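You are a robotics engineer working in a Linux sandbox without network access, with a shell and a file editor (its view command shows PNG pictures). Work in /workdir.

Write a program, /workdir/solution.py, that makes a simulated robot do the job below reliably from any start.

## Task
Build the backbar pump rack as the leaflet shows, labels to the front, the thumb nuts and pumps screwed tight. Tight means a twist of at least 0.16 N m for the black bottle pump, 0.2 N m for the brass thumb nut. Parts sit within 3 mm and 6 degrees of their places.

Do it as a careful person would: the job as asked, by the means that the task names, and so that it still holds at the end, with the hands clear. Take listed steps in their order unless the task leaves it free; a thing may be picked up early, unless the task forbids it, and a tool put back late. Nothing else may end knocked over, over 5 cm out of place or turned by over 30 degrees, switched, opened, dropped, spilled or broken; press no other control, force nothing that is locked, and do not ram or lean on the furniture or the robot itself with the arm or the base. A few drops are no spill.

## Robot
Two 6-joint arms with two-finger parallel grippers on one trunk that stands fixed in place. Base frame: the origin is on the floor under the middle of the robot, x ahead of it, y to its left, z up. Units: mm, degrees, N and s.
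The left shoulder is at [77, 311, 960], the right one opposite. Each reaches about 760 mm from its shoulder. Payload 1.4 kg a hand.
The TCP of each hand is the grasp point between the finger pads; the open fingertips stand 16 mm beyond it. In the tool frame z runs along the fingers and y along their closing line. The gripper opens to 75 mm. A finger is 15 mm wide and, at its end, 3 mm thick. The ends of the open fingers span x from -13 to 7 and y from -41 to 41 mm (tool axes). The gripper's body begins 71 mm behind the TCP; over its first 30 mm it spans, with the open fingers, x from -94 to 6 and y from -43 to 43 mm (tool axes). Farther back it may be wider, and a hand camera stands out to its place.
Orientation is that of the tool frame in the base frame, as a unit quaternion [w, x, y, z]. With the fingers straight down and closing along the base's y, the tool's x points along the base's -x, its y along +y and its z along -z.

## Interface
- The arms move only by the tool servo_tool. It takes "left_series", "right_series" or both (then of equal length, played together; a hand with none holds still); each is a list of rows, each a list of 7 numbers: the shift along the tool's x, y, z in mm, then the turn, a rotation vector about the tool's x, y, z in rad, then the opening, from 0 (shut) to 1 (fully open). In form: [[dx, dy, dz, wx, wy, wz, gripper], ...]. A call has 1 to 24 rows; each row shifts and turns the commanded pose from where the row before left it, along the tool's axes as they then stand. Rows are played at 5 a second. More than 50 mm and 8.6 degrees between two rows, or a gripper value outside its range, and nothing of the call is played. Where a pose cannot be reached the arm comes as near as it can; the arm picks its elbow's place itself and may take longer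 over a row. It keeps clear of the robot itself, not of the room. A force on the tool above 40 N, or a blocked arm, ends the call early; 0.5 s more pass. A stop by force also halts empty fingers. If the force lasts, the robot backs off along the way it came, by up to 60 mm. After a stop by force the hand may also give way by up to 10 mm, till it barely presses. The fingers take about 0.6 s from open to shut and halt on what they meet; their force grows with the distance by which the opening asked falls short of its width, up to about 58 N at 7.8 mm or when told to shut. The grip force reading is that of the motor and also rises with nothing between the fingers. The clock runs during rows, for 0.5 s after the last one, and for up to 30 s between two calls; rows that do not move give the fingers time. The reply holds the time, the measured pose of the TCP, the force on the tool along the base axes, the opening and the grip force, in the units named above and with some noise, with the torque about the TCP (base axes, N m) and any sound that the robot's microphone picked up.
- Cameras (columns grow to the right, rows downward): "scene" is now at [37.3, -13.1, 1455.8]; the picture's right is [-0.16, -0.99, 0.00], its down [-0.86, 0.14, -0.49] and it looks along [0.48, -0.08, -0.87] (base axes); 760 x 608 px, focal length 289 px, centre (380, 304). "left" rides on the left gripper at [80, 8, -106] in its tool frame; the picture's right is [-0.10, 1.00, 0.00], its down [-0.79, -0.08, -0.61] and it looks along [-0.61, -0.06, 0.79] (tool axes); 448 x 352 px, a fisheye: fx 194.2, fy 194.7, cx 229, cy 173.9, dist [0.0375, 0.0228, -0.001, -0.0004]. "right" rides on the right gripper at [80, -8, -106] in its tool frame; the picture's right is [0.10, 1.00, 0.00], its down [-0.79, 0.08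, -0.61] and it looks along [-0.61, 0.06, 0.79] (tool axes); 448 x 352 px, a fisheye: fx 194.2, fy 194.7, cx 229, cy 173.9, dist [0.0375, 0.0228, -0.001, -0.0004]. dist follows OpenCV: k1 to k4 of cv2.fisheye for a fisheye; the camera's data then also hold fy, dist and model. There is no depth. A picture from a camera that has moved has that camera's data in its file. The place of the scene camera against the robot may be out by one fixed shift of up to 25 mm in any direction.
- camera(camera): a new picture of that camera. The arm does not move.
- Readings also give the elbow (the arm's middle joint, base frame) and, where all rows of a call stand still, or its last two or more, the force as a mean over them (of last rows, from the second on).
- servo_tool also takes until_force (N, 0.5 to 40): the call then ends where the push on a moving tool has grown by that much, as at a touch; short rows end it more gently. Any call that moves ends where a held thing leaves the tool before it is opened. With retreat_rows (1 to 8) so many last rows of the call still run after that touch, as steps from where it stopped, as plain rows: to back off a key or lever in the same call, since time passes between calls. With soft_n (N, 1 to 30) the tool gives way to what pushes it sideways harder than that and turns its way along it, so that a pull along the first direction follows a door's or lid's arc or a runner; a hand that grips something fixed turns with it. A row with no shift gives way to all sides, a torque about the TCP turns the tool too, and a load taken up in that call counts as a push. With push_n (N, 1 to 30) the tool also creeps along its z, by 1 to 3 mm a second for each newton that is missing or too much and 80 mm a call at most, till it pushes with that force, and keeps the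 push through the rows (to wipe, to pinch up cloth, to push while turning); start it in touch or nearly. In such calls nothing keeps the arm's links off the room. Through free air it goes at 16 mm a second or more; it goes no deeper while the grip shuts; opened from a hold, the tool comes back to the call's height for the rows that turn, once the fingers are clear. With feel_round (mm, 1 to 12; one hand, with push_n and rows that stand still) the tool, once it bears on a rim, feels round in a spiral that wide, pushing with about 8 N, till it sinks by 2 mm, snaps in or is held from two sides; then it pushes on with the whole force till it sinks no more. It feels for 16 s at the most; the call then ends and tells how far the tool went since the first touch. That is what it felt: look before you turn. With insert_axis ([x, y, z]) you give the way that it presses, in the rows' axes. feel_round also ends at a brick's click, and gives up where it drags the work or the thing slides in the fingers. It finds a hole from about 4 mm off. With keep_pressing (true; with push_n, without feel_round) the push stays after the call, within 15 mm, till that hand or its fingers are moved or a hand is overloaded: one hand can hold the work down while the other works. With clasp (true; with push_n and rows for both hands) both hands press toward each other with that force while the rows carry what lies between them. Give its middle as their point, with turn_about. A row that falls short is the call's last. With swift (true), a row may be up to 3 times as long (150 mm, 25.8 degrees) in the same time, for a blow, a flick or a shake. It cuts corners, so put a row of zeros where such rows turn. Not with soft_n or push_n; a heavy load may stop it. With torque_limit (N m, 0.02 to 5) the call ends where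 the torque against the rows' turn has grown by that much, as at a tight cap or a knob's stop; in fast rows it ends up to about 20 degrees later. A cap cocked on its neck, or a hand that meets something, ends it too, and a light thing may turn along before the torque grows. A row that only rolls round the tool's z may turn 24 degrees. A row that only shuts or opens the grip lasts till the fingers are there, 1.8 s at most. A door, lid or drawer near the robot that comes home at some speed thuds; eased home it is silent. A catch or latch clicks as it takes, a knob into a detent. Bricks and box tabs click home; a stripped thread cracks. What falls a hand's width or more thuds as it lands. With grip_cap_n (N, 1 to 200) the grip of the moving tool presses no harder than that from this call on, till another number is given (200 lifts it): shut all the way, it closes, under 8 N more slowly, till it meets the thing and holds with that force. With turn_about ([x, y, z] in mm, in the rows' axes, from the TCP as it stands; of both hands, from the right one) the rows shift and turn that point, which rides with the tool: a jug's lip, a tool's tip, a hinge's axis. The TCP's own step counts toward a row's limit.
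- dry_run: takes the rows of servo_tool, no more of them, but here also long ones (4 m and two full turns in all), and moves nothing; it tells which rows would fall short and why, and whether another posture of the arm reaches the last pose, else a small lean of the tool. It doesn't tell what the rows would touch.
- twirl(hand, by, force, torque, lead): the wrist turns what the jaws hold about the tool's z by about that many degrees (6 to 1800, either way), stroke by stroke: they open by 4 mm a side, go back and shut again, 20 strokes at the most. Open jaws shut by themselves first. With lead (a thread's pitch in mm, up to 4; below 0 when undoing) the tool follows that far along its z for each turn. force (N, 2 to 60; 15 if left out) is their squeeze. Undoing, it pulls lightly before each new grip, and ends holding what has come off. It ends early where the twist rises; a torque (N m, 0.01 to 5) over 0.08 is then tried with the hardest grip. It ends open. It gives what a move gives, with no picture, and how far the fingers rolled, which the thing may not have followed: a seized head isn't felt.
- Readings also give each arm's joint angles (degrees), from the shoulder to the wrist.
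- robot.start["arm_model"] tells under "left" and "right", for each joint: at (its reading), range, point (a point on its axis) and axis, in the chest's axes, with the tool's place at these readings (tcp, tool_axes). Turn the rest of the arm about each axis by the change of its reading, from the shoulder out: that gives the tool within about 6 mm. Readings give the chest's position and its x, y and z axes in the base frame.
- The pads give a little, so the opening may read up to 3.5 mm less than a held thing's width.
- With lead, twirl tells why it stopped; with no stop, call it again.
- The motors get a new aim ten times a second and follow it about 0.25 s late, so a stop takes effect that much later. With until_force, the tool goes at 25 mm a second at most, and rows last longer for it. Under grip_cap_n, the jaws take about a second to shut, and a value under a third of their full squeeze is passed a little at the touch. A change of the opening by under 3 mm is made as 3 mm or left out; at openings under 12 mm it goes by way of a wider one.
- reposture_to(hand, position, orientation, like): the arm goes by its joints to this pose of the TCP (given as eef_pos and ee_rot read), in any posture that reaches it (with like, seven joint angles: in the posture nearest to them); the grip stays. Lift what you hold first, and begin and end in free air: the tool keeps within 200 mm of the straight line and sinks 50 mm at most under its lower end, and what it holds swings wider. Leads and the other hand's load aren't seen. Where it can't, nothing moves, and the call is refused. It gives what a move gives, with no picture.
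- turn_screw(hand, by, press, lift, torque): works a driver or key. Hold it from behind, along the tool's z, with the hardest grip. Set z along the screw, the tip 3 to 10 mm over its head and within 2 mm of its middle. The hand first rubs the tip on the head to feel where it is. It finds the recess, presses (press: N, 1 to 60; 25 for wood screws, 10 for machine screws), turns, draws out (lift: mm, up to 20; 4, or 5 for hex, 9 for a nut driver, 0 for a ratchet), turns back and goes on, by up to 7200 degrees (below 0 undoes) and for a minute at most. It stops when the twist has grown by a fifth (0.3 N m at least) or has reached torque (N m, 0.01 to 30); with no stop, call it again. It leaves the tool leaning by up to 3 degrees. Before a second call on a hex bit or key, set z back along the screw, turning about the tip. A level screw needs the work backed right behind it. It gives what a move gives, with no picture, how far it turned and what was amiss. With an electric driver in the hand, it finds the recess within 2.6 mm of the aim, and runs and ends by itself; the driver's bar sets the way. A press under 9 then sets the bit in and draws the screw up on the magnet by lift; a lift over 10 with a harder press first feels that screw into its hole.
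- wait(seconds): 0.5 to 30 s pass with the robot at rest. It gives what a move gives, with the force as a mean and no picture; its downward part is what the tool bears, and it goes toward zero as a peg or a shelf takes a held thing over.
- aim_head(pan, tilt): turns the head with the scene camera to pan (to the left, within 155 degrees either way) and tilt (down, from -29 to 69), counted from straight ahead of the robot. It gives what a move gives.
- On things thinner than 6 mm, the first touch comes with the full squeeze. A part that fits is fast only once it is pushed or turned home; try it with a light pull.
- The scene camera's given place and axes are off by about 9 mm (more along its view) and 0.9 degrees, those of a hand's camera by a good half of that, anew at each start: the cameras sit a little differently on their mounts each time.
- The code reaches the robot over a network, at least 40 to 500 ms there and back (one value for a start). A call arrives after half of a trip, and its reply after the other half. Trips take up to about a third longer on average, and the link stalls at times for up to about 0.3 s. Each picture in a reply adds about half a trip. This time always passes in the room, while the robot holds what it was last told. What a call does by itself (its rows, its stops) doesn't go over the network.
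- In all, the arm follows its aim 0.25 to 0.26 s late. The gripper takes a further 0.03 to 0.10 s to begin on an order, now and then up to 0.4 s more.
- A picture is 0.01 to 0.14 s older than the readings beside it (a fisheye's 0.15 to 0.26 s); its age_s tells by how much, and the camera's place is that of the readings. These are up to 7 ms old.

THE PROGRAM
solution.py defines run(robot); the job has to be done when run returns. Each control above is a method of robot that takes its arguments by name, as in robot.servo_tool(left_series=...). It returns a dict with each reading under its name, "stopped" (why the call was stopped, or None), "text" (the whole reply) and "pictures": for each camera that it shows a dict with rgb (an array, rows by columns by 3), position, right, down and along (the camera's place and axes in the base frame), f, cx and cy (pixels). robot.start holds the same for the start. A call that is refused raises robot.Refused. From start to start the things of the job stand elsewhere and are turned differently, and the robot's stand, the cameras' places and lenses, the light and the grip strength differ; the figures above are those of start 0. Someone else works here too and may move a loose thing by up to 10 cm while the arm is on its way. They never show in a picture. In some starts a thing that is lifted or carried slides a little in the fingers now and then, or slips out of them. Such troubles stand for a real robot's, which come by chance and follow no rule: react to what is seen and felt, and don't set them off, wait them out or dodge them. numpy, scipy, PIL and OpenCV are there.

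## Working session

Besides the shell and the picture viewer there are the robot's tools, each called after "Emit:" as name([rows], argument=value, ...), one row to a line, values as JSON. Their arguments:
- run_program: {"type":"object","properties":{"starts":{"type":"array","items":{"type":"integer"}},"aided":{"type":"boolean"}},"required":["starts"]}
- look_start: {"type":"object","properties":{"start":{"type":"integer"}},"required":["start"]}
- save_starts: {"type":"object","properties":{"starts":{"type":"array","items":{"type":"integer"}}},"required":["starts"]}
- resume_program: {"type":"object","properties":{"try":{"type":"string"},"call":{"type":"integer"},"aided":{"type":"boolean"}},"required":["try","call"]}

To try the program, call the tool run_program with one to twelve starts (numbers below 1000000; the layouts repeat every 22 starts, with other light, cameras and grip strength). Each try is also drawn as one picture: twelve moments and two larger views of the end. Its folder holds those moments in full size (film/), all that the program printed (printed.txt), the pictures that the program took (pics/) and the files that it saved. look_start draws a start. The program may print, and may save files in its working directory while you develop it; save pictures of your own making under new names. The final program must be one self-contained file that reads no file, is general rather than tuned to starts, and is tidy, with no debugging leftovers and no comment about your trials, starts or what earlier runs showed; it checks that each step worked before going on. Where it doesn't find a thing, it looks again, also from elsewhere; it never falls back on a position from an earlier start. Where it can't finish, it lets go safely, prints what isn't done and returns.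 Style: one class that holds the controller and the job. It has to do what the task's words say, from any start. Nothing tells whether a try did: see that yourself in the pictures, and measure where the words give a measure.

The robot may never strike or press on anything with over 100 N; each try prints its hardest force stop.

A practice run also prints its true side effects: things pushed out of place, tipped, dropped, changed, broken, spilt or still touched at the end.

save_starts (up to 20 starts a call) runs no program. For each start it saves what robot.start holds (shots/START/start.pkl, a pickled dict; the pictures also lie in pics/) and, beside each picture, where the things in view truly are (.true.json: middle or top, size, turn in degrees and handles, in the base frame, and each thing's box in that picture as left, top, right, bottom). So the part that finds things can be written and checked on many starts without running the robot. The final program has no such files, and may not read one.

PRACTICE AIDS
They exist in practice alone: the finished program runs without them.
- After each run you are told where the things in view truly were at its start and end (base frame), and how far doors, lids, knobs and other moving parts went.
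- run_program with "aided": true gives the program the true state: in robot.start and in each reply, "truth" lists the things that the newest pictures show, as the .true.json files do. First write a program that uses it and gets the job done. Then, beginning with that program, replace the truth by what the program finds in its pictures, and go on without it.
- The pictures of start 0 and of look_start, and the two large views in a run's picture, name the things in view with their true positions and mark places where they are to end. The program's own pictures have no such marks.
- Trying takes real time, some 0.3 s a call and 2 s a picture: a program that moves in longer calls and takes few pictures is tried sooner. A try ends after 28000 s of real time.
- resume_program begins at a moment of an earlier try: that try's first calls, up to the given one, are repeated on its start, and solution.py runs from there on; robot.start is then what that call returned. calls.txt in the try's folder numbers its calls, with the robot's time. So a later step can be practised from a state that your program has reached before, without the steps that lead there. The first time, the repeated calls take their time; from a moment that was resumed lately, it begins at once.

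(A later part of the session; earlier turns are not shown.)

Emit:
run_program(starts=[42,43,44,46,48,50,52,53,55,58,60,62], aided=true)

```text
start 42: the program ran to its end; ended at 1642 s after 837 calls; force stops 0; side effects: none; picture: runs/040_start42/film.png
truly, at the start (base frame, mm): purple backbar bottle middle [474.0, 313.0, 801.0], turned 58.0 degrees; purple name tag middle [365.0, 104.0, 763.0], turned -93.0 degrees; orange backbar bottle middle [520.0, 482.0, 801.0], turned 161.0 degrees; orange name tag middle [361.0, 32.0, 763.0], turned -93.0 degrees; green backbar bottle middle [692.0, 420.0, 801.0], turned -9.0 degrees; green name tag middle [369.0, 176.0, 763.0], turned -93.0 degrees; white keeper plate middle [500.0, -72.0, 756.0], turned 3.0 degrees; black drip pan middle [644.0, -149.0, 748.0], turned -177.0 degrees; steel drip grate middle [633.0, -231.0, 752.0], turned 6.0 degrees; black bottle pump middle [429.0, 398.0, 816.0], turned -90.0 degrees; black bottle pump middle [504.0, 398.0, 816.0], turned -90.0 degrees; black bottle pump middle [579.0, 398.0, 816.0], turned -90.0 degrees; brass thumb nut middle [400.0, -149.0, 746.0], turned -141.0 degrees; brass thumb nut middle [446.0, -275.0, 746.0], turned 35.0 degrees; wooden tag holder middle [365.0, 104.0, 748.0], turned -93.0 degrees; steel pump rack middle [524.0, 115.0, 801.0], turned -90.0 degrees
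truly, at the end (base frame, mm): purple backbar bottle middle [566.0, 187.0, 809.0], turned 92.0 degrees; purple name tag middle [459.0, 187.0, 766.0], turned -90.0 degrees; orange backbar bottle middle [567.0, 115.0, 809.0], turned 92.0 degrees; orange name tag middle [459.0, 115.0, 766.0], turned -89.0 degrees; green backbar bottle middle [567.0, 43.0, 809.0], turned -88.0 degrees; green name tag middle [459.0, 43.0, 766.0], turned -89.0 degrees; white keeper plate middle [567.0, 116.0, 850.0], turned -90.0 degrees; black drip pan middle [502.0, 116.0, 756.0], turned -90.0 degrees; steel drip grate middle [503.0, 116.0, 764.0], turned 90.0 degrees; black bottle pump middle [561.0, 115.0, 831.0], turned -88.0 degrees; black bottle pump middle [561.0, 43.0, 831.0], turned -85.0 degrees; black bottle pump middle [560.0, 187.0, 831.0], turned -87.0 degrees; brass thumb nut middle [566.0, 238.0, 859.0], turned -50.0 degrees; brass thumb nut middle [567.0, -8.0, 859.0], turned 1.0 degrees; small yellow t-shirt middle [488.0, 708.0, 770.0], its own corners (two of the hem, then the upper outer ends) [[472.0, 743.0, 748.0], [470.0, 716.0, 741.0], [402.0, 651.0, 741.0], [588.0, 737.0, 741.0]], the middle of its top edge [513.0, 666.0, 741.0], 21% lying open
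built 14 in 1642

start 43: the program ran to its end; ended at 2267 s after 1023 calls; force stops 0; side effects: none; picture: runs/040_start43/film.png
truly, at the start (base frame, mm): purple backbar bottle middle [595.0, 276.0, 801.0], turned 6.0 degrees; purple name tag middle [412.0, 28.0, 763.0], turned -92.0 degrees; orange backbar bottle middle [516.0, 114.0, 801.0], turned -28.0 degrees; orange name tag middle [409.0, -44.0, 763.0], turned -92.0 degrees; green backbar bottle middle [596.0, 119.0, 801.0], turned 66.0 degrees; green name tag middle [415.0, 100.0, 763.0], turned -92.0 degrees; white keeper plate middle [459.0, -263.0, 756.0], turned 0.0 degrees; black drip pan middle [549.0, -378.0, 748.0], turned -3.0 degrees; steel drip grate middle [503.0, -485.0, 752.0], turned 159.0 degrees; black bottle pump middle [429.0, 198.0, 816.0], turned -90.0 degrees; black bottle pump middle [504.0, 198.0, 816.0], turned -90.0 degrees; black bottle pump middle [579.0, 198.0, 816.0], turned -90.0 degrees; brass thumb nut middle [409.0, -325.0, 746.0], turned 45.0 degrees; brass thumb nut middle [357.0, -434.0, 746.0], turned 60.0 degrees; small yellow t-shirt middle [488.0, 508.0, 770.0], its own corners (two of the hem, then the upper outer ends) [[472.0, 543.0, 748.0], [470.0, 516.0, 741.0], [402.0, 451.0, 741.0], [588.0, 537.0, 741.0]], the middle of its top edge [513.0, 466.0, 741.0], 21% lying open; wooden plate rest middle [459.0, -263.0, 747.0], turned -90.0 degrees
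truly, at the end (base frame, mm): purple backbar bottle middle [566.0, -13.0, 809.0], turned -89.0 degrees; purple name tag middle [459.0, -13.0, 766.0], turned -90.0 degrees; orange backbar bottle middle [566.0, -85.0, 809.0], turned -90.0 degrees; orange name tag middle [459.0, -85.0, 766.0], turned -90.0 degrees; green backbar bottle middle [566.0, -157.0, 809.0], turned 91.0 degrees; green name tag middle [458.0, -156.0, 766.0], turned -90.0 degrees; white keeper plate middle [567.0, -84.0, 850.0], turned 90.0 degrees; black drip pan middle [502.0, -84.0, 756.0], turned 90.0 degrees; steel drip grate middle [503.0, -83.0, 764.0], turned -90.0 degrees; black bottle pump middle [560.0, -157.0, 831.0], turned -88.0 degrees; black bottle pump middle [560.0, -85.0, 830.0], turned -91.0 degrees; black bottle pump middle [560.0, -13.0, 830.0], turned -87.0 degrees; brass thumb nut middle [567.0, 38.0, 859.0], turned 57.0 degrees; brass thumb nut middle [566.0, -208.0, 859.0], turned 93.0 degrees; small yellow t-shirt middle [488.0, 508.0, 770.0], its own corners (two of the hem, then the upper outer ends) [[472.0, 543.0, 748.0], [470.0, 516.0, 741.0], [402.0, 451.0, 741.0], [588.0, 537.0, 741.0]], the middle of its top edge [513.0, 466.0, 741.0], 21% lying open; folded yellow t-shirt middle [455.0, 770.0, 771.0], turned -179.0 degrees
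built 14 in 2267

start 44: the program ran to its end; ended at 1957 s after 1001 calls; force stops 0; side effects: none; picture: runs/040_start44/film.png
truly, at the start (base frame, mm): purple backbar bottle middle [518.0, 163.0, 801.0], turned 148.0 degrees; purple name tag middle [405.0, 32.0, 763.0], turned -95.0 degrees; orange backbar bottle middle [572.0, 326.0, 801.0], turned -89.0 degrees; orange name tag middle [399.0, -40.0, 763.0], turned -95.0 degrees; green backbar bottle middle [749.0, 290.0, 801.0], turned 25.0 degrees; green name tag middle [411.0, 104.0, 763.0], turned -95.0 degrees; white keeper plate middle [549.0, -238.0, 756.0], turned -1.0 degrees; black drip pan middle [632.0, -324.0, 748.0], turned 3.0 degrees; steel drip grate middle [608.0, -409.0, 752.0], turned -10.0 degrees; black bottle pump middle [479.0, 248.0, 816.0], turned -90.0 degrees; black bottle pump middle [554.0, 248.0, 816.0], turned -90.0 degrees; black bottle pump middle [629.0, 248.0, 816.0], turned -90.0 degrees; brass thumb nut middle [400.0, -163.0, 746.0], turned -78.0 degrees; brass thumb nut middle [444.0, -368.0, 746.0], turned -118.0 degrees; wooden tag holder middle [405.0, 32.0, 748.0], turned -95.0 degrees; small yellow t-shirt middle [538.0, 558.0, 770.0], its own corners (two of the hem, then the upper outer ends) [[522.0, 593.0, 748.0], [520.0, 566.0, 741.0], [452.0, 501.0, 741.0], [638.0, 587.0, 741.0]], the middle of its top edge [563.0, 516.0, 741.0], 21% lying open
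truly, at the end (base frame, mm): purple backbar bottle middle [615.0, 37.0, 809.0], turned 91.0 degrees; purple name tag middle [506.0, 37.0, 766.0], turned -91.0 degrees; orange backbar bottle middle [614.0, -35.0, 809.0], turned -89.0 degrees; orange name tag middle [506.0, -36.0, 766.0], turned -90.0 degrees; green backbar bottle middle [614.0, -107.0, 809.0], turned -88.0 degrees; green name tag middle [506.0, -108.0, 766.0], turned -90.0 degrees; white keeper plate middle [614.0, -36.0, 850.0], turned 90.0 degrees; black drip pan middle [549.0, -34.0, 756.0], turned 90.0 degrees; steel drip grate middle [550.0, -35.0, 764.0], turned 90.0 degrees; black bottle pump middle [608.0, -108.0, 831.0], turned -87.0 degrees; black bottle pump middle [608.0, -36.0, 831.0], turned -86.0 degrees; black bottle pump middle [609.0, 37.0, 830.0], turned -90.0 degrees; brass thumb nut middle [614.0, 88.0, 859.0], turned 27.0 degrees; brass thumb nut middle [614.0, -158.0, 859.0], turned -116.0 degrees; small yellow t-shirt middle [538.0, 558.0, 770.0], its own corners (two of the hem, then the upper outer ends) [[522.0, 593.0, 748.0], [520.0, 566.0, 741.0], [452.0, 501.0, 741.0], [638.0, 587.0, 741.0]], the middle of its top edge [563.0, 516.0, 741.0], 21% lying open
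built 14 in 1957

start 46: the program ran to its end; ended at 2340 s after 1268 calls; force stops 0; side effects: none; picture: runs/040_start46/film.png
truly, at the start (base frame, mm): purple backbar bottle middle [727.0, 324.0, 801.0], turned -167.0 degrees; purple name tag middle [386.0, 82.0, 763.0], turned -85.0 degrees; orange backbar bottle middle [469.0, 212.0, 801.0], turned 139.0 degrees; orange name tag middle [393.0, 10.0, 763.0], turned -85.0 degrees; green backbar bottle middle [586.0, 205.0, 801.0], turned 84.0 degrees; green name tag middle [380.0, 154.0, 763.0], turned -85.0 degrees; white keeper plate middle [503.0, -169.0, 756.0], turned -1.0 degrees; black drip pan middle [533.0, -271.0, 748.0], turned -165.0 degrees; steel drip grate middle [554.0, -381.0, 752.0], turned 171.0 degrees; black bottle pump middle [429.0, 298.0, 816.0], turned -90.0 degrees; black bottle pump middle [504.0, 298.0, 816.0], turned -90.0 degrees; black bottle pump middle [579.0, 298.0, 816.0], turned -90.0 degrees; brass thumb nut middle [341.0, -253.0, 746.0], turned -73.0 degrees; brass thumb nut middle [356.0, -375.0, 746.0], turned -72.0 degrees; wooden tag holder middle [386.0, 82.0, 748.0], turned -85.0 degrees; small yellow t-shirt middle [488.0, 608.0, 770.0], its own corners (two of the hem, then the upper outer ends) [[472.0, 643.0, 748.0], [470.0, 616.0, 741.0], [402.0, 551.0, 741.0], [588.0, 637.0, 741.0]], the middle of its top edge [513.0, 566.0, 741.0], 21% lying open
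truly, at the end (base frame, mm): purple backbar bottle middle [566.0, 86.0, 809.0], turned 91.0 degrees; purple name tag middle [458.0, 87.0, 766.0], turned -91.0 degrees; orange backbar bottle middle [566.0, 14.0, 809.0], turned 91.0 degrees; orange name tag middle [458.0, 15.0, 766.0], turned -90.0 degrees; green backbar bottle middle [566.0, -58.0, 809.0], turned 89.0 degrees; green name tag middle [458.0, -58.0, 766.0], turned -90.0 degrees; white keeper plate middle [567.0, 14.0, 850.0], turned 90.0 degrees; black drip pan middle [500.0, 15.0, 756.0], turned -90.0 degrees; steel drip grate middle [501.0, 14.0, 764.0], turned -90.0 degrees; black bottle pump middle [560.0, -56.0, 831.0], turned -106.0 degrees; black bottle pump middle [560.0, 86.0, 830.0], turned -89.0 degrees; black bottle pump middle [560.0, 14.0, 830.0], turned -89.0 degrees; brass thumb nut middle [566.0, 137.0, 859.0], turned 12.0 degrees; brass thumb nut middle [566.0, -109.0, 859.0], turned -32.0 degrees; small yellow t-shirt middle [488.0, 608.0, 770.0], its own corners (two of the hem, then the upper outer ends) [[472.0, 643.0, 748.0], [470.0, 616.0, 741.0], [402.0, 551.0, 741.0], [588.0, 637.0, 741.0]], the middle of its top edge [513.0, 566.0, 741.0], 21% lying open
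built 14 in 2340

start 48: the program ran to its end; ended at 1652 s after 854 calls; force stops 0; side effects: none; picture: runs/040_start48/film.png
truly, at the start (base frame, mm): purple backbar bottle middle [459.0, 258.0, 801.0], turned 33.0 degrees; purple name tag middle [389.0, 25.0, 763.0], turned -78.0 degrees; orange backbar bottle middle [459.0, 436.0, 801.0], turned -47.0 degrees; orange name tag middle [404.0, -46.0, 763.0], turned -78.0 degrees; green backbar bottle middle [375.0, 207.0, 801.0], turned -12.0 degrees; green name tag middle [375.0, 95.0, 763.0], turned -78.0 degrees; white keeper plate middle [498.0, -133.0, 756.0], turned 0.0 degrees; black drip pan middle [527.0, -207.0, 748.0], turned 1.0 degrees; steel drip grate middle [545.0, -304.0, 752.0], turned -163.0 degrees; black bottle pump middle [429.0, 348.0, 816.0], turned -90.0 degrees; black bottle pump middle [504.0, 348.0, 816.0], turned -90.0 degrees; black bottle pump middle [579.0, 348.0, 816.0], turned -90.0 degrees; brass thumb nut middle [350.0, -249.0, 746.0], turned -39.0 degrees; brass thumb nut middle [372.0, -312.0, 746.0], turned -111.0 degrees; small yellow t-shirt middle [488.0, 658.0, 770.0], its own corners (two of the hem, then the upper outer ends) [[472.0, 693.0, 748.0], [470.0, 666.0, 741.0], [402.0, 601.0, 741.0], [588.0, 687.0, 741.0]], the middle of its top edge [513.0, 616.0, 741.0], 21% lying open
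truly, at the end (base frame, mm): purple backbar bottle middle [566.0, 135.0, 809.0], turned 90.0 degrees; purple name tag middle [457.0, 137.0, 766.0], turned -92.0 degrees; orange backbar bottle middle [564.0, 63.0, 809.0], turned -90.0 degrees; orange name tag middle [457.0, 65.0, 766.0], turned -91.0 degrees; green backbar bottle middle [563.0, -9.0, 809.0], turned -90.0 degrees; green name tag middle [455.0, -8.0, 766.0], turned -91.0 degrees; white keeper plate middle [565.0, 63.0, 850.0], turned -91.0 degrees; black drip pan middle [499.0, 64.0, 756.0], turned 88.0 degrees; steel drip grate middle [501.0, 65.0, 764.0], turned -92.0 degrees; black bottle pump middle [558.0, 63.0, 831.0], turned -87.0 degrees; black bottle pump middle [557.0, -9.0, 830.0], turned -89.0 degrees; black bottle pump middle [560.0, 137.0, 831.0], turned -104.0 degrees; brass thumb nut middle [566.0, 186.0, 859.0], turned 10.0 degrees; brass thumb nut middle [562.0, -60.0, 859.0], turned -62.0 degrees; small yellow t-shirt middle [488.0, 658.0, 770.0], its own corners (two of the hem, then the upper outer ends) [[472.0, 693.0, 748.0], [470.0, 666.0, 741.0], [402.0, 601.0, 741.0], [588.0, 687.0, 741.0]], the middle of its top edge [513.0, 616.0, 741.0], 21% lying open
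built 14 in 1652

start 50: the program ran to its end; ended at 3121 s after 1523 calls; force stops 0; side effects: none; picture: runs/040_start50/film.png
truly, at the start (base frame, mm): purple backbar bottle middle [360.0, 403.0, 801.0], turned 101.0 degrees; purple name tag middle [402.0, 33.0, 763.0], turned -90.0 degrees; orange backbar bottle middle [566.0, 260.0, 801.0], turned -131.0 degrees; orange name tag middle [402.0, -39.0, 763.0], turned -90.0 degrees; green backbar bottle middle [529.0, 426.0, 801.0], turned 48.0 degrees; green name tag middle [401.0, 105.0, 763.0], turned -90.0 degrees; white keeper plate middle [495.0, -136.0, 756.0], turned 1.0 degrees; black drip pan middle [535.0, -227.0, 748.0], turned -2.0 degrees; steel drip grate middle [640.0, -299.0, 752.0], turned 179.0 degrees; black bottle pump middle [429.0, 348.0, 816.0], turned -90.0 degrees; black bottle pump middle [504.0, 348.0, 816.0], turned -90.0 degrees; black bottle pump middle [579.0, 348.0, 816.0], turned -90.0 degrees; brass thumb nut middle [371.0, -198.0, 746.0], turned -80.0 degrees; brass thumb nut middle [354.0, -301.0, 746.0], turned 132.0 degrees; small yellow t-shirt middle [488.0, 658.0, 770.0], its own corners (two of the hem, then the upper outer ends) [[472.0, 693.0, 748.0], [470.0, 666.0, 741.0], [402.0, 601.0, 741.0], [588.0, 687.0, 741.0]], the middle of its top edge [513.0, 616.0, 741.0], 21% lying open; wooden plate rest middle [495.0, -136.0, 747.0], turned -89.0 degrees
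truly, at the end (base frame, mm): purple backbar bottle middle [566.0, 136.0, 809.0], turned 90.0 degrees; purple name tag middle [457.0, 137.0, 766.0], turned 89.0 degrees; orange backbar bottle middle [565.0, 64.0, 809.0], turned -89.0 degrees; orange name tag middle [457.0, 65.0, 766.0], turned 89.0 degrees; green backbar bottle middle [564.0, -8.0, 809.0], turned 90.0 degrees; green name tag middle [456.0, -7.0, 766.0], turned -90.0 degrees; white keeper plate middle [565.0, 64.0, 850.0], turned 90.0 degrees; black drip pan middle [500.0, 64.0, 756.0], turned 89.0 degrees; steel drip grate middle [502.0, 67.0, 764.0], turned 89.0 degrees; black bottle pump middle [558.0, -8.0, 831.0], turned -88.0 degrees; black bottle pump middle [559.0, 64.0, 831.0], turned -89.0 degrees; black bottle pump middle [560.0, 136.0, 831.0], turned -88.0 degrees; brass thumb nut middle [566.0, 187.0, 859.0], turned -38.0 degrees; brass thumb nut middle [564.0, -59.0, 859.0], turned 106.0 degrees; small yellow t-shirt middle [488.0, 658.0, 770.0], its own corners (two of the hem, then the upper outer ends) [[472.0, 693.0, 748.0], [470.0, 666.0, 741.0], [402.0, 601.0, 741.0], [588.0, 687.0, 741.0]], the middle of its top edge [513.0, 616.0, 741.0], 21% lying open
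built 14 in 3121

start 52: the program ran to its end; ended at 1661 s after 864 calls; force stops 0; side effects: none; picture: runs/040_start52/film.png
truly, at the start (base frame, mm): purple backbar bottle middle [562.0, 200.0, 801.0], turned -99.0 degrees; purple name tag middle [394.0, 52.0, 763.0], turned -100.0 degrees; orange backbar bottle middle [581.0, 376.0, 801.0], turned 179.0 degrees; orange name tag middle [382.0, -19.0, 763.0], turned -100.0 degrees; green backbar bottle middle [414.0, 219.0, 801.0], turned -129.0 degrees; green name tag middle [406.0, 123.0, 763.0], turned -100.0 degrees; white keeper plate middle [498.0, -166.0, 756.0], turned 5.0 degrees; black drip pan middle [580.0, -245.0, 748.0], turned 1.0 degrees; steel drip grate middle [518.0, -364.0, 752.0], turned -23.0 degrees; black bottle pump middle [429.0, 298.0, 816.0], turned -90.0 degrees; black bottle pump middle [504.0, 298.0, 816.0], turned -90.0 degrees; black bottle pump middle [579.0, 298.0, 816.0], turned -90.0 degrees; brass thumb nut middle [396.0, -233.0, 746.0], turned -88.0 degrees; brass thumb nut middle [367.0, -323.0, 746.0], turned -63.0 degrees; small yellow t-shirt middle [488.0, 608.0, 770.0], its own corners (two of the hem, then the upper outer ends) [[472.0, 643.0, 748.0], [470.0, 616.0, 741.0], [402.0, 551.0, 741.0], [588.0, 637.0, 741.0]], the middle of its top edge [513.0, 566.0, 741.0], 21% lying open
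truly, at the end (base frame, mm): purple backbar bottle middle [566.0, 86.0, 809.0], turned -89.0 degrees; purple name tag middle [458.0, 88.0, 766.0], turned -91.0 degrees; orange backbar bottle middle [565.0, 14.0, 809.0], turned 91.0 degrees; orange name tag middle [457.0, 15.0, 766.0], turned -91.0 degrees; green backbar bottle middle [564.0, -59.0, 809.0], turned -90.0 degrees; green name tag middle [456.0, -56.0, 766.0], turned -91.0 degrees; white keeper plate middle [565.0, 13.0, 850.0], turned 89.0 degrees; black drip pan middle [500.0, 15.0, 756.0], turned 90.0 degrees; steel drip grate middle [501.0, 15.0, 764.0], turned -90.0 degrees; black bottle pump middle [558.0, -59.0, 830.0], turned -90.0 degrees; black bottle pump middle [559.0, 13.0, 831.0], turned -86.0 degrees; black bottle pump middle [560.0, 85.0, 831.0], turned -85.0 degrees; brass thumb nut middle [567.0, 137.0, 859.0], turned -28.0 degrees; brass thumb nut middle [563.0, -109.0, 859.0], turned 13.0 degrees; small yellow t-shirt middle [488.0, 608.0, 770.0], its own corners (two of the hem, then the upper outer ends) [[472.0, 643.0, 748.0], [470.0, 616.0, 741.0], [402.0, 551.0, 741.0], [588.0, 637.0, 741.0]], the middle of its top edge [513.0, 566.0, 741.0], 21% lying open
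built 14 in 1661

start 53: the program ran to its end; ended at 1891 s after 970 calls; force stops 0; side effects: none; picture: runs/040_start53/film.png
truly, at the start (base frame, mm): purple backbar bottle middle [534.0, 273.0, 801.0], turned -83.0 degrees; purple name tag middle [357.0, -47.0, 763.0], turned -93.0 degrees; orange backbar bottle middle [432.0, 279.0, 801.0], turned -171.0 degrees; orange name tag middle [354.0, -119.0, 763.0], turned -93.0 degrees; green backbar bottle middle [493.0, 108.0, 801.0], turned 176.0 degrees; green name tag middle [361.0, 25.0, 763.0], turned -93.0 degrees; white keeper plate middle [509.0, -273.0, 756.0], turned -5.0 degrees; black drip pan middle [522.0, -373.0, 748.0], turned -3.0 degrees; steel drip grate middle [512.0, -469.0, 752.0], turned 163.0 degrees; black bottle pump middle [429.0, 198.0, 816.0], turned -90.0 degrees; black bottle pump middle [504.0, 198.0, 816.0], turned -90.0 degrees; black bottle pump middle [579.0, 198.0, 816.0], turned -90.0 degrees; brass thumb nut middle [368.0, -335.0, 746.0], turned -83.0 degrees; brass thumb nut middle [384.0, -389.0, 746.0], turned 107.0 degrees; wooden tag holder middle [357.0, -47.0, 748.0], turned -93.0 degrees; small yellow t-shirt middle [488.0, 508.0, 770.0], its own corners (two of the hem, then the upper outer ends) [[472.0, 543.0, 748.0], [470.0, 516.0, 741.0], [402.0, 451.0, 741.0], [588.0, 537.0, 741.0]], the middle of its top edge [513.0, 466.0, 741.0], 21% lying open
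truly, at the end (base frame, mm): purple backbar bottle middle [566.0, -14.0, 809.0], turned -89.0 degrees; purple name tag middle [458.0, -13.0, 766.0], turned -90.0 degrees; orange backbar bottle middle [565.0, -86.0, 809.0], turned 91.0 degrees; orange name tag middle [457.0, -85.0, 766.0], turned -90.0 degrees; green backbar bottle middle [564.0, -158.0, 809.0], turned 90.0 degrees; green name tag middle [456.0, -158.0, 766.0], turned -91.0 degrees; white keeper plate middle [566.0, -87.0, 850.0], turned 89.0 degrees; black drip pan middle [501.0, -84.0, 756.0], turned 89.0 degrees; steel drip grate middle [502.0, -84.0, 764.0], turned -91.0 degrees; black bottle pump middle [558.0, -156.0, 831.0], turned -103.0 degrees; black bottle pump middle [559.0, -86.0, 830.0], turned -88.0 degrees; black bottle pump middle [560.0, -14.0, 830.0], turned -88.0 degrees; brass thumb nut middle [564.0, -209.0, 859.0], turned -146.0 degrees; brass thumb nut middle [566.0, 37.0, 859.0], turned 85.0 degrees; small yellow t-shirt middle [488.0, 508.0, 770.0], its own corners (two of the hem, then the upper outer ends) [[472.0, 543.0, 748.0], [470.0, 516.0, 741.0], [402.0, 451.0, 741.0], [588.0, 537.0, 741.0]], the middle of its top edge [513.0, 466.0, 741.0], 21% lying open
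built 14 in 1891

start 55: the program ran to its end; ended at 2953 s after 1318 calls; force stops 0; side effects: none; picture: runs/040_start55/film.png
truly, at the start (base frame, mm): purple backbar bottle middle [721.0, 352.0, 801.0], turned 5.0 degrees; purple name tag middle [379.0, 34.0, 763.0], turned -95.0 degrees; orange backbar bottle middle [373.0, 232.0, 801.0], turned 80.0 degrees; orange name tag middle [372.0, -37.0, 763.0], turned -95.0 degrees; green backbar bottle middle [549.0, 218.0, 801.0], turned -94.0 degrees; green name tag middle [385.0, 106.0, 763.0], turned -95.0 degrees; white keeper plate middle [502.0, -186.0, 756.0], turned 1.0 degrees; black drip pan middle [578.0, -277.0, 748.0], turned -7.0 degrees; steel drip grate middle [540.0, -364.0, 752.0], turned 6.0 degrees; black bottle pump middle [429.0, 298.0, 816.0], turned -90.0 degrees; black bottle pump middle [504.0, 298.0, 816.0], turned -90.0 degrees; black bottle pump middle [579.0, 298.0, 816.0], turned -90.0 degrees; brass thumb nut middle [382.0, -126.0, 746.0], turned 63.0 degrees; brass thumb nut middle [437.0, -270.0, 746.0], turned -118.0 degrees; wooden tag holder middle [379.0, 34.0, 748.0], turned -95.0 degrees; wooden plate rest middle [502.0, -186.0, 747.0], turned -89.0 degrees
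truly, at the end (base frame, mm): purple backbar bottle middle [565.0, 87.0, 809.0], turned 91.0 degrees; purple name tag middle [457.0, 86.0, 766.0], turned -90.0 degrees; orange backbar bottle middle [565.0, 15.0, 809.0], turned 91.0 degrees; orange name tag middle [457.0, 15.0, 766.0], turned -90.0 degrees; green backbar bottle middle [564.0, -57.0, 809.0], turned -89.0 degrees; green name tag middle [457.0, -57.0, 766.0], turned -90.0 degrees; white keeper plate middle [565.0, 14.0, 850.0], turned 90.0 degrees; black drip pan middle [499.0, 15.0, 756.0], turned 90.0 degrees; steel drip grate middle [500.0, 16.0, 764.0], turned 90.0 degrees; black bottle pump middle [559.0, -56.0, 831.0], turned -102.0 degrees; black bottle pump middle [559.0, 14.0, 830.0], turned -87.0 degrees; black bottle pump middle [559.0, 86.0, 830.0], turned -85.0 degrees; brass thumb nut middle [565.0, 138.0, 859.0], turned 156.0 degrees; brass thumb nut middle [564.0, -108.0, 859.0], turned -134.0 degrees; small yellow t-shirt middle [488.0, 608.0, 770.0], its own corners (two of the hem, then the upper outer ends) [[472.0, 643.0, 748.0], [470.0, 616.0, 741.0], [402.0, 551.0, 741.0], [588.0, 637.0, 741.0]], the middle of its top edge [513.0, 566.0, 741.0], 21% lying open
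built 14 in 2952

start 58: the program ran to its end; ended at 1838 s after 920 calls; force stops 0; side effects: none; picture: runs/040_start58/film.png
truly, at the start (base frame, mm): purple backbar bottle middle [466.0, 207.0, 801.0], turned -9.0 degrees; purple name tag middle [364.0, 46.0, 763.0], turned -102.0 degrees; orange backbar bottle middle [715.0, 301.0, 801.0], turned 113.0 degrees; orange name tag middle [348.0, -25.0, 763.0], turned -102.0 degrees; green backbar bottle middle [380.0, 232.0, 801.0], turned 73.0 degrees; green name tag middle [379.0, 116.0, 763.0], turned -102.0 degrees; white keeper plate middle [454.0, -184.0, 756.0], turned 1.0 degrees; black drip pan middle [530.0, -260.0, 748.0], turned 1.0 degrees; steel drip grate middle [511.0, -330.0, 752.0], turned -1.0 degrees; black bottle pump middle [429.0, 298.0, 816.0], turned -90.0 degrees; black bottle pump middle [504.0, 298.0, 816.0], turned -90.0 degrees; black bottle pump middle [579.0, 298.0, 816.0], turned -90.0 degrees; brass thumb nut middle [393.0, -270.0, 746.0], turned 151.0 degrees; brass thumb nut middle [361.0, -322.0, 746.0], turned -102.0 degrees; wooden plate rest middle [454.0, -184.0, 747.0], turned -89.0 degrees; wooden tag holder middle [364.0, 46.0, 748.0], turned -102.0 degrees
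truly, at the end (base frame, mm): purple backbar bottle middle [566.0, 86.0, 809.0], turned -89.0 degrees; purple name tag middle [459.0, 87.0, 766.0], turned -90.0 degrees; orange backbar bottle middle [566.0, 14.0, 809.0], turned 91.0 degrees; orange name tag middle [458.0, 15.0, 766.0], turned -90.0 degrees; green backbar bottle middle [565.0, -58.0, 809.0], turned 90.0 degrees; green name tag middle [458.0, -57.0, 766.0], turned -91.0 degrees; white keeper plate middle [565.0, 13.0, 850.0], turned 90.0 degrees; black drip pan middle [501.0, 15.0, 756.0], turned 90.0 degrees; steel drip grate middle [503.0, 16.0, 764.0], turned 90.0 degrees; black bottle pump middle [559.0, -58.0, 831.0], turned -89.0 degrees; black bottle pump middle [560.0, 14.0, 831.0], turned -87.0 degrees; black bottle pump middle [560.0, 86.0, 830.0], turned -89.0 degrees; brass thumb nut middle [567.0, 137.0, 859.0], turned -145.0 degrees; brass thumb nut middle [565.0, -109.0, 859.0], turned -24.0 degrees; small yellow t-shirt middle [488.0, 608.0, 770.0], its own corners (two of the hem, then the upper outer ends) [[472.0, 643.0, 748.0], [470.0, 616.0, 741.0], [402.0, 551.0, 741.0], [588.0, 637.0, 741.0]], the middle of its top edge [513.0, 566.0, 741.0], 21% lying open
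built 14 in 1838

start 60: the program ran to its end; ended at 2069 s after 968 calls; force stops 0; side effects: none; picture: runs/040_start60/film.png
truly, at the start (base frame, mm): purple backbar bottle middle [514.0, 430.0, 801.0], turned 11.0 degrees; purple name tag middle [343.0, 79.0, 763.0], turned -86.0 degrees; orange backbar bottle middle [604.0, 343.0, 801.0], turned 55.0 degrees; orange name tag middle [349.0, 7.0, 763.0], turned -86.0 degrees; green backbar bottle middle [317.0, 288.0, 801.0], turned -98.0 degrees; green name tag middle [338.0, 151.0, 763.0], turned -86.0 degrees; white keeper plate middle [440.0, -119.0, 756.0], turned -1.0 degrees; black drip pan middle [473.0, -224.0, 748.0], turned 0.0 degrees; steel drip grate middle [518.0, -309.0, 752.0], turned 4.0 degrees; black bottle pump middle [379.0, 348.0, 816.0], turned -90.0 degrees; black bottle pump middle [454.0, 348.0, 816.0], turned -90.0 degrees; black bottle pump middle [529.0, 348.0, 816.0], turned -90.0 degrees; brass thumb nut middle [329.0, -187.0, 746.0], turned -64.0 degrees; brass thumb nut middle [285.0, -184.0, 746.0], turned -87.0 degrees; wooden tag holder middle [343.0, 79.0, 748.0], turned -86.0 degrees; wooden plate rest middle [440.0, -119.0, 747.0], turned -91.0 degrees
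truly, at the end (base frame, mm): purple backbar bottle middle [515.0, 138.0, 809.0], turned -88.0 degrees; purple name tag middle [407.0, 137.0, 766.0], turned -90.0 degrees; orange backbar bottle middle [516.0, 66.0, 809.0], turned 92.0 degrees; orange name tag middle [408.0, 65.0, 766.0], turned -90.0 degrees; green backbar bottle middle [516.0, -7.0, 809.0], turned -91.0 degrees; green name tag middle [408.0, -6.0, 766.0], turned -90.0 degrees; white keeper plate middle [516.0, 66.0, 850.0], turned -90.0 degrees; black drip pan middle [451.0, 66.0, 756.0], turned 90.0 degrees; steel drip grate middle [452.0, 66.0, 764.0], turned 90.0 degrees; black bottle pump middle [510.0, -6.0, 830.0], turned -91.0 degrees; black bottle pump middle [510.0, 65.0, 831.0], turned -86.0 degrees; black bottle pump middle [509.0, 137.0, 830.0], turned -86.0 degrees; brass thumb nut middle [515.0, 189.0, 859.0], turned 37.0 degrees; brass thumb nut middle [516.0, -57.0, 859.0], turned -170.0 degrees; small yellow t-shirt middle [438.0, 658.0, 770.0], its own corners (two of the hem, then the upper outer ends) [[422.0, 693.0, 748.0], [420.0, 666.0, 741.0], [352.0, 601.0, 741.0], [538.0, 687.0, 741.0]], the middle of its top edge [463.0, 616.0, 741.0], 21% lying open
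built 14 in 2068

start 62: the program ran to its end; ended at 2292 s after 1189 calls; force stops 0; side effects: none; picture: runs/040_start62/film.png
truly, at the start (base frame, mm): purple backbar bottle middle [676.0, -77.0, 801.0], turned -148.0 degrees; purple name tag middle [408.0, -282.0, 763.0], turned -149.0 degrees; orange backbar bottle middle [664.0, -308.0, 801.0], turned -120.0 degrees; orange name tag middle [346.0, -319.0, 763.0], turned -149.0 degrees; green backbar bottle middle [524.0, -146.0, 801.0], turned -10.0 degrees; green name tag middle [469.0, -245.0, 763.0], turned -149.0 degrees; white keeper plate middle [346.0, -510.0, 756.0], turned -44.0 degrees; black drip pan middle [271.0, -609.0, 748.0], turned -19.0 degrees; steel drip grate middle [188.0, -693.0, 752.0], turned 140.0 degrees; black bottle pump middle [620.0, -128.0, 816.0], turned -135.0 degrees; black bottle pump middle [673.0, -181.0, 816.0], turned -135.0 degrees; black bottle pump middle [726.0, -234.0, 816.0], turned -135.0 degrees; brass thumb nut middle [197.0, -498.0, 746.0], turned -149.0 degrees; brass thumb nut middle [143.0, -480.0, 746.0], turned -152.0 degrees; wooden plate rest middle [346.0, -510.0, 747.0], turned -134.0 degrees; wooden tag holder middle [408.0, -282.0, 748.0], turned -149.0 degrees
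truly, at the end (base frame, mm): purple backbar bottle middle [567.0, -375.0, 809.0], turned -134.0 degrees; purple name tag middle [492.0, -297.0, 766.0], turned -136.0 degrees; orange backbar bottle middle [516.0, -425.0, 809.0], turned -134.0 degrees; orange name tag middle [440.0, -349.0, 766.0], turned -135.0 degrees; green backbar bottle middle [465.0, -476.0, 809.0], turned -134.0 degrees; green name tag middle [390.0, -399.0, 766.0], turned -135.0 degrees; white keeper plate middle [517.0, -425.0, 850.0], turned 45.0 degrees; black drip pan middle [471.0, -379.0, 756.0], turned 44.0 degrees; steel drip grate middle [472.0, -380.0, 764.0], turned -136.0 degrees; black bottle pump middle [461.0, -472.0, 831.0], turned -134.0 degrees; black bottle pump middle [512.0, -421.0, 830.0], turned -135.0 degrees; black bottle pump middle [563.0, -371.0, 831.0], turned -132.0 degrees; brass thumb nut middle [604.0, -339.0, 859.0], turned -168.0 degrees; brass thumb nut middle [429.0, -512.0, 859.0], turned -5.0 degrees; wooden plate rest middle [346.0, -510.0, 747.0], turned -134.0 degrees; steel pump rack middle [486.0, -395.0, 801.0], turned -135.0 degrees
built 14 in 2292
```

```bash
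cd /workdir; for s in 42 43 44 46 48 50 52 53 55 58 60 62; do echo "--- $s"; grep -E "TROUBLE|FAILED|INSPECT|relay|^cpu" runs/040_start$s/log.txt | cut -c1-160; grep "^DONE.*pump" runs/040_start$s/log.txt; done
```

```text
--- 42
cpu 86.48 robot 1641.5 calls 837 rss 247 wall 2929.18
DONE 1026 pump 2 [ 0.    0.    0.04  0.   -0.    4.33] <561 43 831 y-85 t0> <567 43 809 y-88 t0>
DONE 1216 pump 3 [ 0.    0.    0.   -0.   -0.    0.33] <561 115 831 y-88 t0> <567 115 809 y92 t0>
DONE 1390 pump 1 [0.   0.   0.08 0.   0.   9.66] <560 187 831 y-87 t0> <566 187 809 y92 t0>
--- 43
97 225 TROUBLE the orange bottle has slipped out
100 228 TROUBLE the left arm stopped in row 1 (right hand): the held thing left the tool; the commanded pose is now the measured one
INSPECT orange bottle True at [-14.  -1.  69.] base [496. -86. 804.] lean 0 <510 -86 809 y-88 t0>
208 446 TROUBLE the green bottle doesn't sit in its place
cpu 115.11 robot 2267.1 calls 1023 rss 272 wall 3762.61
DONE 1475 pump 3 [-0.    0.    0.01 -0.   -0.    1.78] <560 -157 831 y-88 t0> <566 -157 809 y91 t0>
DONE 1725 pump 1 [ 0.    0.    0.01 -0.    0.    1.03] <560 -85 830 y-91 t0> <566 -85 809 y-90 t0>
DONE 1946 pump 2 [ 0.    0.    0.02 -0.   -0.    2.29] <560 -13 830 y-87 t0> <566 -13 809 y-89 t0>
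--- 44
108 208 relay 8.99 [-130.93  -90.3     0.      0.      0.     30.  ]
cpu 106.77 robot 1956.6 calls 1001 rss 388 wall 3486.42
DONE 1175 pump 2 [ 0.    0.    0.02 -0.   -0.    2.18] <608 -108 831 y-87 t0> <614 -107 809 y-88 t0>
DONE 1390 pump 3 [ 0.   -0.    0.03  0.    0.    3.37] <608 -36 831 y-86 t0> <614 -35 809 y-89 t0>
DONE 1591 pump 1 [ 0.    0.    0.   -0.   -0.   -0.23] <609 37 830 y-90 t0> <615 37 809 y91 t0>
--- 46
62 131 TROUBLE the rack is not where it was
70 141 TROUBLE the rack is not where it was
INSPECT purple bottle True at [205. 309.  61.] base [729. 315. 793.] lean 0 <729 325 801 y-166 t0>
310 519 TROUBLE the rack is not where it was
318 528 TROUBLE the rack is not where it was
INSPECT purple bottle True at [200. 310.  62.] base [724. 316. 793.] lean 0 <726 324 801 y-165 t0>
380 636 relay 7.1 [-175.96  235.79    0.      0.      0.     60.  ]
cpu 139.43 robot 2340.3 calls 1268 rss 420 wall 3973.24
DONE 1648 pump 3 [  0.     0.     0.    -0.     0.   -51.99] <560 -56 831 y-106 t0> <566 -58 809 y89 t0>
DONE 1879 pump 2 [-0.    0.    0.   -0.   -0.   -0.55] <560 14 830 y-89 t0> <566 14 809 y91 t0>
DONE 2079 pump 1 [ 0.   -0.    0.01 -0.   -0.    1.15] <560 86 830 y-89 t0> <566 86 809 y91 t0>
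--- 48
cpu 86.23 robot 1651.9 calls 854 rss 251 wall 2978.1
DONE 996 pump 2 [ 0.    0.    0.01 -0.    0.    1.52] <557 -9 830 y-89 t0> <563 -9 809 y-90 t0>
DONE 1185 pump 3 [ 0.   -0.    0.03 -0.    0.    4.08] <558 63 831 y-87 t0> <564 63 809 y-90 t0>
DONE 1384 pump 1 [ -0.     0.     0.    -0.    -0.   -14.04] <560 137 831 y-104 t0> <566 135 809 y90 t0>
--- 50
306 666 TROUBLE the nut 2 is not where it was
INSPECT nut 2 True at [-163. -420.    6.] base [ 353. -358.  746.] lean 0 <360 -356 746 y118 t0>
544 1074 TROUBLE the nut 2 doesn't go in
INSPECT nut 2 True at [-159. -419.    6.] base [ 356. -356.  746.] lean 0 <364 -354 746 y110 t0>
1146 2372 TROUBLE the purple tag has slid in the fingers
INSPECT purple tag True at [-123.  -34.   17.] base [396.  28. 756.] lean 90 <400 31 758 y-91 t90>
1205 2489 relay -3.28 [-163.23  354.22    2.3   -90.73   52.38   90.73]
INSPECT purple tag True at [-172.  371.    4.] base [350. 433. 744.] lean 86 <351 435 742 y-149 t90>
1282 2652 TROUBLE the orange tag has slid in the fingers
INSPECT orange tag True at [-121. -102.   29.] base [398. -40. 767.] lean 163 <404 -40 763 y-91 t8>
1341 2769 relay -inf None
INSPECT orange tag True at [-123. -322.    2.] base [ 393. -260.  741.] lean 90 <401 -257 742 y-96 t90>
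1374 2839 relay -4.12 [-172.23 -332.19    2.3    69.28  -69.28   69.28]
INSPECT orange tag True at [-173. -351.    2.] base [ 343. -289.  742.] lean 90 <350 -286 742 y1 t90>
cpu 176.3 robot 3121.3 calls 1523 rss 350 wall 5419.62
DONE 1704 pump 3 [  0.     0.    -0.     0.    -0.   -36.87] <558 -8 831 y-88 t0> <564 -8 809 y90 t0>
DONE 1972 pump 2 [ 0.    0.   -0.   -0.    0.   -0.16] <559 64 831 y-89 t0> <565 64 809 y-89 t0>
DONE 2204 pump 1 [0.   0.   0.02 0.   0.   2.64] <560 136 831 y-88 t0> <566 136 809 y90 t0>
--- 52
cpu 85.51 robot 1661.1 calls 864 rss 252 wall 3094.43
DONE 982 pump 3 [ 0.    0.    0.02 -0.    0.    2.18] <558 -59 830 y-90 t0> <564 -59 809 y-90 t0>
DONE 1193 pump 1 [ 0.    0.    0.04 -0.   -0.    4.53] <559 13 831 y-86 t0> <565 14 809 y91 t0>
DONE 1388 pump 2 [ 0.   -0.    0.04  0.   -0.    4.92] <560 85 831 y-85 t0> <566 86 809 y-89 t0>
--- 53
159 302 TROUBLE the fingers missed the keeper
INSPECT keeper True at [  -8. -220.    3.] base [ 521. -310.  736.] lean 0 <517 -305 742 y-8 t0>
207 390 relay -30.75 None
cpu 108.52 robot 1891.1 calls 970 rss 317 wall 3356.53
DONE 1175 pump 3 [ -0.     0.    -0.     0.     0.   -51.62] <558 -156 831 y-103 t0> <564 -158 809 y90 t0>
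DONE 1405 pump 2 [-0.    0.    0.01  0.    0.    1.12] <559 -86 830 y-88 t0> <565 -86 809 y91 t0>
DONE 1617 pump 1 [ 0.    0.    0.02  0.   -0.    2.26] <560 -14 830 y-88 t0> <566 -14 809 y-89 t0>
--- 55
656 1418 TROUBLE the nut 2 doesn't go in
cpu 107.72 robot 2952.4 calls 1318 rss 276 wall 4905.51
DONE 2000 pump 3 [  0.     0.     0.     0.    -0.   -12.39] <559 -56 831 y-102 t0> <565 -57 809 y-89 t0>
DONE 2291 pump 1 [ 0.   -0.    0.02 -0.   -0.    2.85] <559 14 830 y-87 t0> <565 15 809 y91 t0>
DONE 2574 pump 2 [ -0.     0.     0.     0.     0.   -34.62] <559 86 830 y-85 t0> <565 87 809 y91 t0>
--- 58
cpu 92.12 robot 1838.1 calls 920 rss 249 wall 3395.42
DONE 1094 pump 3 [  0.     0.     0.    -0.    -0.   -38.44] <559 -58 831 y-89 t0> <565 -58 809 y90 t0>
DONE 1340 pump 2 [ 0.    0.    0.02  0.   -0.    2.36] <560 14 831 y-87 t0> <566 14 809 y91 t0>
DONE 1552 pump 1 [0.   0.   0.01 0.   0.   1.59] <560 86 830 y-89 t0> <566 86 809 y-89 t0>
--- 60
61 142 TROUBLE the left arm stopped in row 4 (left hand): the held thing left the tool; the commanded pose is now the measured one
INSPECT purple bottle True at [-11. 179.  27.] base [458. 240. 760.] lean 94 <463 244 768 y90 t94>
108 234 relay -4.65 [-182.7  -291.27   23.2    -0.    127.28 -127.28]
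INSPECT purple bottle True at [-182. -354.   24.] base [ 286. -293.  762.] lean 90 <293 -289 764 y-89 t90>
143 325 relay 8.53 [-17.7  190.73   0.     0.     0.   -30.  ]
INSPECT purple bottle True at [-13. 198.  62.] base [456. 259. 795.] lean 0 <462 263 801 y-120 t0>
cpu 145.9 robot 2068.5 calls 968 rss 416 wall 3622.46
DONE 1413 pump 3 [ -0.     0.     0.     0.    -0.   -87.92] <510 -6 830 y-91 t0> <516 -7 809 y-91 t0>
DONE 1614 pump 2 [0.   0.   0.07 0.   0.   9.  ] <510 65 831 y-86 t0> <516 66 809 y92 t0>
DONE 1796 pump 1 [ 0.    0.    0.07 -0.    0.    8.76] <509 137 830 y-86 t0> <515 138 809 y-88 t0>
--- 62
63 135 TROUBLE the rack is not where it was
71 145 TROUBLE the rack is not where it was
INSPECT purple bottle True at [-93. 362.  61.] base [687. -83. 794.] lean 0 <678 -75 801 y-145 t0>
235 438 TROUBLE the orange bottle has slid in the fingers
INSPECT orange bottle True at [ 65. 188.  61.] base [ 673. -318.  794.] lean 0 <666 -308 801 y-120 t0>
352 650 TROUBLE the orange bottle has slid in the fingers
INSPECT orange bottle True at [ 67. 189.  62.] base [ 674. -319.  795.] lean 2 <668 -308 801 y-119 t0>
604 1145 relay 8.45 [  48.38 -356.03    0.      0.      0.    120.  ]
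cpu 154.46 robot 2291.7 calls 1189 rss 474 wall 3939.92
DONE 1618 pump 1 [-0.    0.    0.02 -0.    0.    2.49] <461 -472 831 y-134 t0> <465 -476 809 y-134 t0>
DONE 1798 pump 3 [0.   0.   0.01 0.   0.   1.09] <512 -421 830 y-135 t0> <516 -425 809 y-134 t0>
DONE 2036 pump 2 [-0.    0.    0.02 -0.   -0.    2.46] <563 -371 831 y-132 t0> <567 -375 809 y-134 t0>
```

```bash
cd /workdir && awk '/=== STEP 6/,/=== STEP 7/' runs/040_start46/log.txt | grep -v "settle\|match\|colour" | cut -c1-200
```

```text
=== STEP 6 ['pump 1', 'pump 2', 'pump 3']
MARK step 6 call 778
778 1428 plan pump 3 left [ 5.39  8.2  36.58 54.01] -22.51 55.0 32.0
794 1463 closed 30.4 42.1
796 1466 in hand pump 3 0.65 [ 0.16 -0.47  0.89  0.37 -2.04  0.18] 30.4
798 1471 in hand pump 3 0.61 [ 0.17 -0.44  0.9   0.47 -1.64  0.18] 30.4
   ERR pump 3 [0.  0.6 1. ] tilt 3 0.9 az -21 rack [523.0, 14.0, 801.0] -90.0
804 1481 in hand pump 3 0.62 [ 0.09 -0.46  0.74  0.37 -1.59  0.08] 30.4
   ERR pump 3 [0.  0.7 1.2] tilt 3 0.8 az -22 rack [523.0, 14.0, 801.0] -90.0
806 1485 touched 0 [-0.7  0. ] 0.21 [-1.55  0.09 -2.78] [-0.09  1.16 -0.27 -0.09 -0.16  0.04]
807 1487 stage -45.71 [ 0.6  -1.06 -2.04] [-0.26  0.79 -0.75  1.12 -0.42 -0.56]
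808 1490 stage -0.17 [ 1.22 -1.99 -0.72] [ 0.1   0.65 -0.15  0.63  0.56  0.53]
809 1492 stage -45.89 [ 1.51 -2.14 -2.05] [-0.25  0.47 -0.27  1.1  -0.22 -0.51]
809 1492 twisted [ 1.51 -2.14 -2.05]
810 1493 pulled 9.5 1.72 [-1.3, -0.2, -4.1]
810 1493 entered 0 [ 1.36 -0.38 -3.12]
813 1497 sweep right [18.   36.    5.18  8.  ] 90.0 55.0
822 1518 stroke 0 0 [0.82 0.95 1.45] 1033.32 30.7 <561 -53 839 y-136 t0> <523 14 801 y-90 t0>
823 1524 turned [ 0.09  1.52 -1.52  1.49  0.93  0.8 ] [0.01, -0.04, 0.08] [-6.1, -6.9, 0.3] 30.7
823 1524 stroke turned 127.07 False
825 1528 stroke 1 3 [ 0.8   0.41 -1.95] 906.25 30.7 <573 -57 838 y98 t0> <523 14 801 y-90 t0>
826 1534 turned [ 0.07  1.42 -1.57  1.26  0.7   0.56] [0.03, -0.01, 0.06] [-5.3, -5.0, -0.9] 30.7
826 1534 stroke turned 104.78 False
829 1540 stroke 2 0 [-0.19  0.29 -1.07] 801.46 31.0 <564 -63 838 y-7 t1> <523 14 801 y-90 t0>
830 1545 turned [ 0.19  1.34 -1.32  1.46  1.07  0.45] [0.02, -0.12, 0.06] [-4.9, -6.1, -1.0] 31.0
830 1545 stroke turned 127.33 False
835 1553 stroke 3 0 [ 0.91 -0.23  1.44] 676.15 30.4 <561 -53 837 y-133 t1> <523 14 801 y-90 t0>
836 1558 turned [ 0.34  1.07 -1.13  1.19  0.51  0.18] [0.04, -0.13, 0.08] [-5.7, -6.5, 0.1] 30.4
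836 1558 stroke turned 127.84 False
838 1563 stroke 4 3 [ 0.37 -0.61 -1.61] 548.31 30.4 <571 -56 835 y99 t0> <523 14 801 y-90 t0>
839 1566 turned [ 0.31  1.18 -1.41  1.3   0.37  0.07] [0.06, -0.07, 0.06] [-2.5, -4.6, -0.2] 30.4
839 1566 stroke turned 105.41 False
842 1574 stroke 5 0 [0.84 1.09 1.31] 442.89 30.7 <568 -63 835 y30 t1> <523 14 801 y-90 t0>
843 1578 turned [ 0.45  0.75 -0.53  0.79  0.78  0.25] [0.1, -0.04, 0.1] [-6.1, -6.3, 0.9] 30.7
843 1578 stroke turned 127.8 False
847 1584 stroke 6 0 [ 1.12 -0.28 -0.78] 314.63 41.2 <562 -57 834 y-96 t2> <523 14 801 y-90 t0>
851 1590 stroke 7 0 [0.59 0.24 0.35] 302.38 40.9 <562 -57 834 y-95 t2> <523 14 801 y-90 t0>
852 1595 turned [-0.06  0.5  -0.33  1.65  0.22  3.67] [-0.7, 0.61, 0.15] [-1.6, -5.8, 0.1] 40.3
852 1595 stroke turned 125.55 False
856 1601 stroke 8 5 [ 1.87 -1.    2.73] 176.97 31.0 <571 -53 833 y140 t1> <523 14 801 y-90 t0>
857 1605 turned [ 0.11  0.92 -0.61  0.67  0.7   0.94] [-0.09, 0.04, 0.1] [1.1, 0.7, -0.1] 31.0
857 1605 stroke turned 89.6 False
861 1611 stroke 9 0 [-0.86  1.29 -1.38] 87.3 31.0 <568 -62 832 y31 t1> <523 14 801 y-90 t0>
862 1615 turned [ 0.26  0.77 -0.47  0.69  0.73  0.37] [0.09, -0.12, 0.19] [-5.6, -8.2, -0.1] 31.0
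862 1615 stroke turned 120.04 False
867 1623 stroke 10 0 [-0.91  0.26 -0.45] -36.85 41.5 <562 -59 832 y-87 t2> <523 14 801 y-90 t0>
872 1631 stroke 11 0 [-0.99 -0.38 -2.42] -33.83 41.5 <562 -59 832 y-87 t2> <523 14 801 y-90 t0>
   [call 873 stopped: stopped in row 4 (right hand): the torque grew by the amount asked; the commanded pose is now the measured one ['stopped in row 4 (right hand): the torque grew by the amount aske
875 1635 stroke turned 16.72 True
879 1641 stroke 12 0 [ 0.5   0.22 -2.74] -52.91 31.0 <560 -55 831 y-107 t1> <523 14 801 y-90 t0>
   [call 880 stopped: stopped in row 2 (right hand): the torque grew by the amount asked; the commanded pose is now the measured one ['stopped in row 2 (right hand): the torque grew by the amount aske
882 1643 stroke turned 0 True
MARK pump 3 tight call 884
DONE 1648 pump 3 [  0.     0.     0.    -0.     0.   -51.99] <560 -56 831 y-106 t0> <566 -58 809 y89 t0>
=== STEP 7 ['pump 1', 'pump 2', 'pump 3']
```

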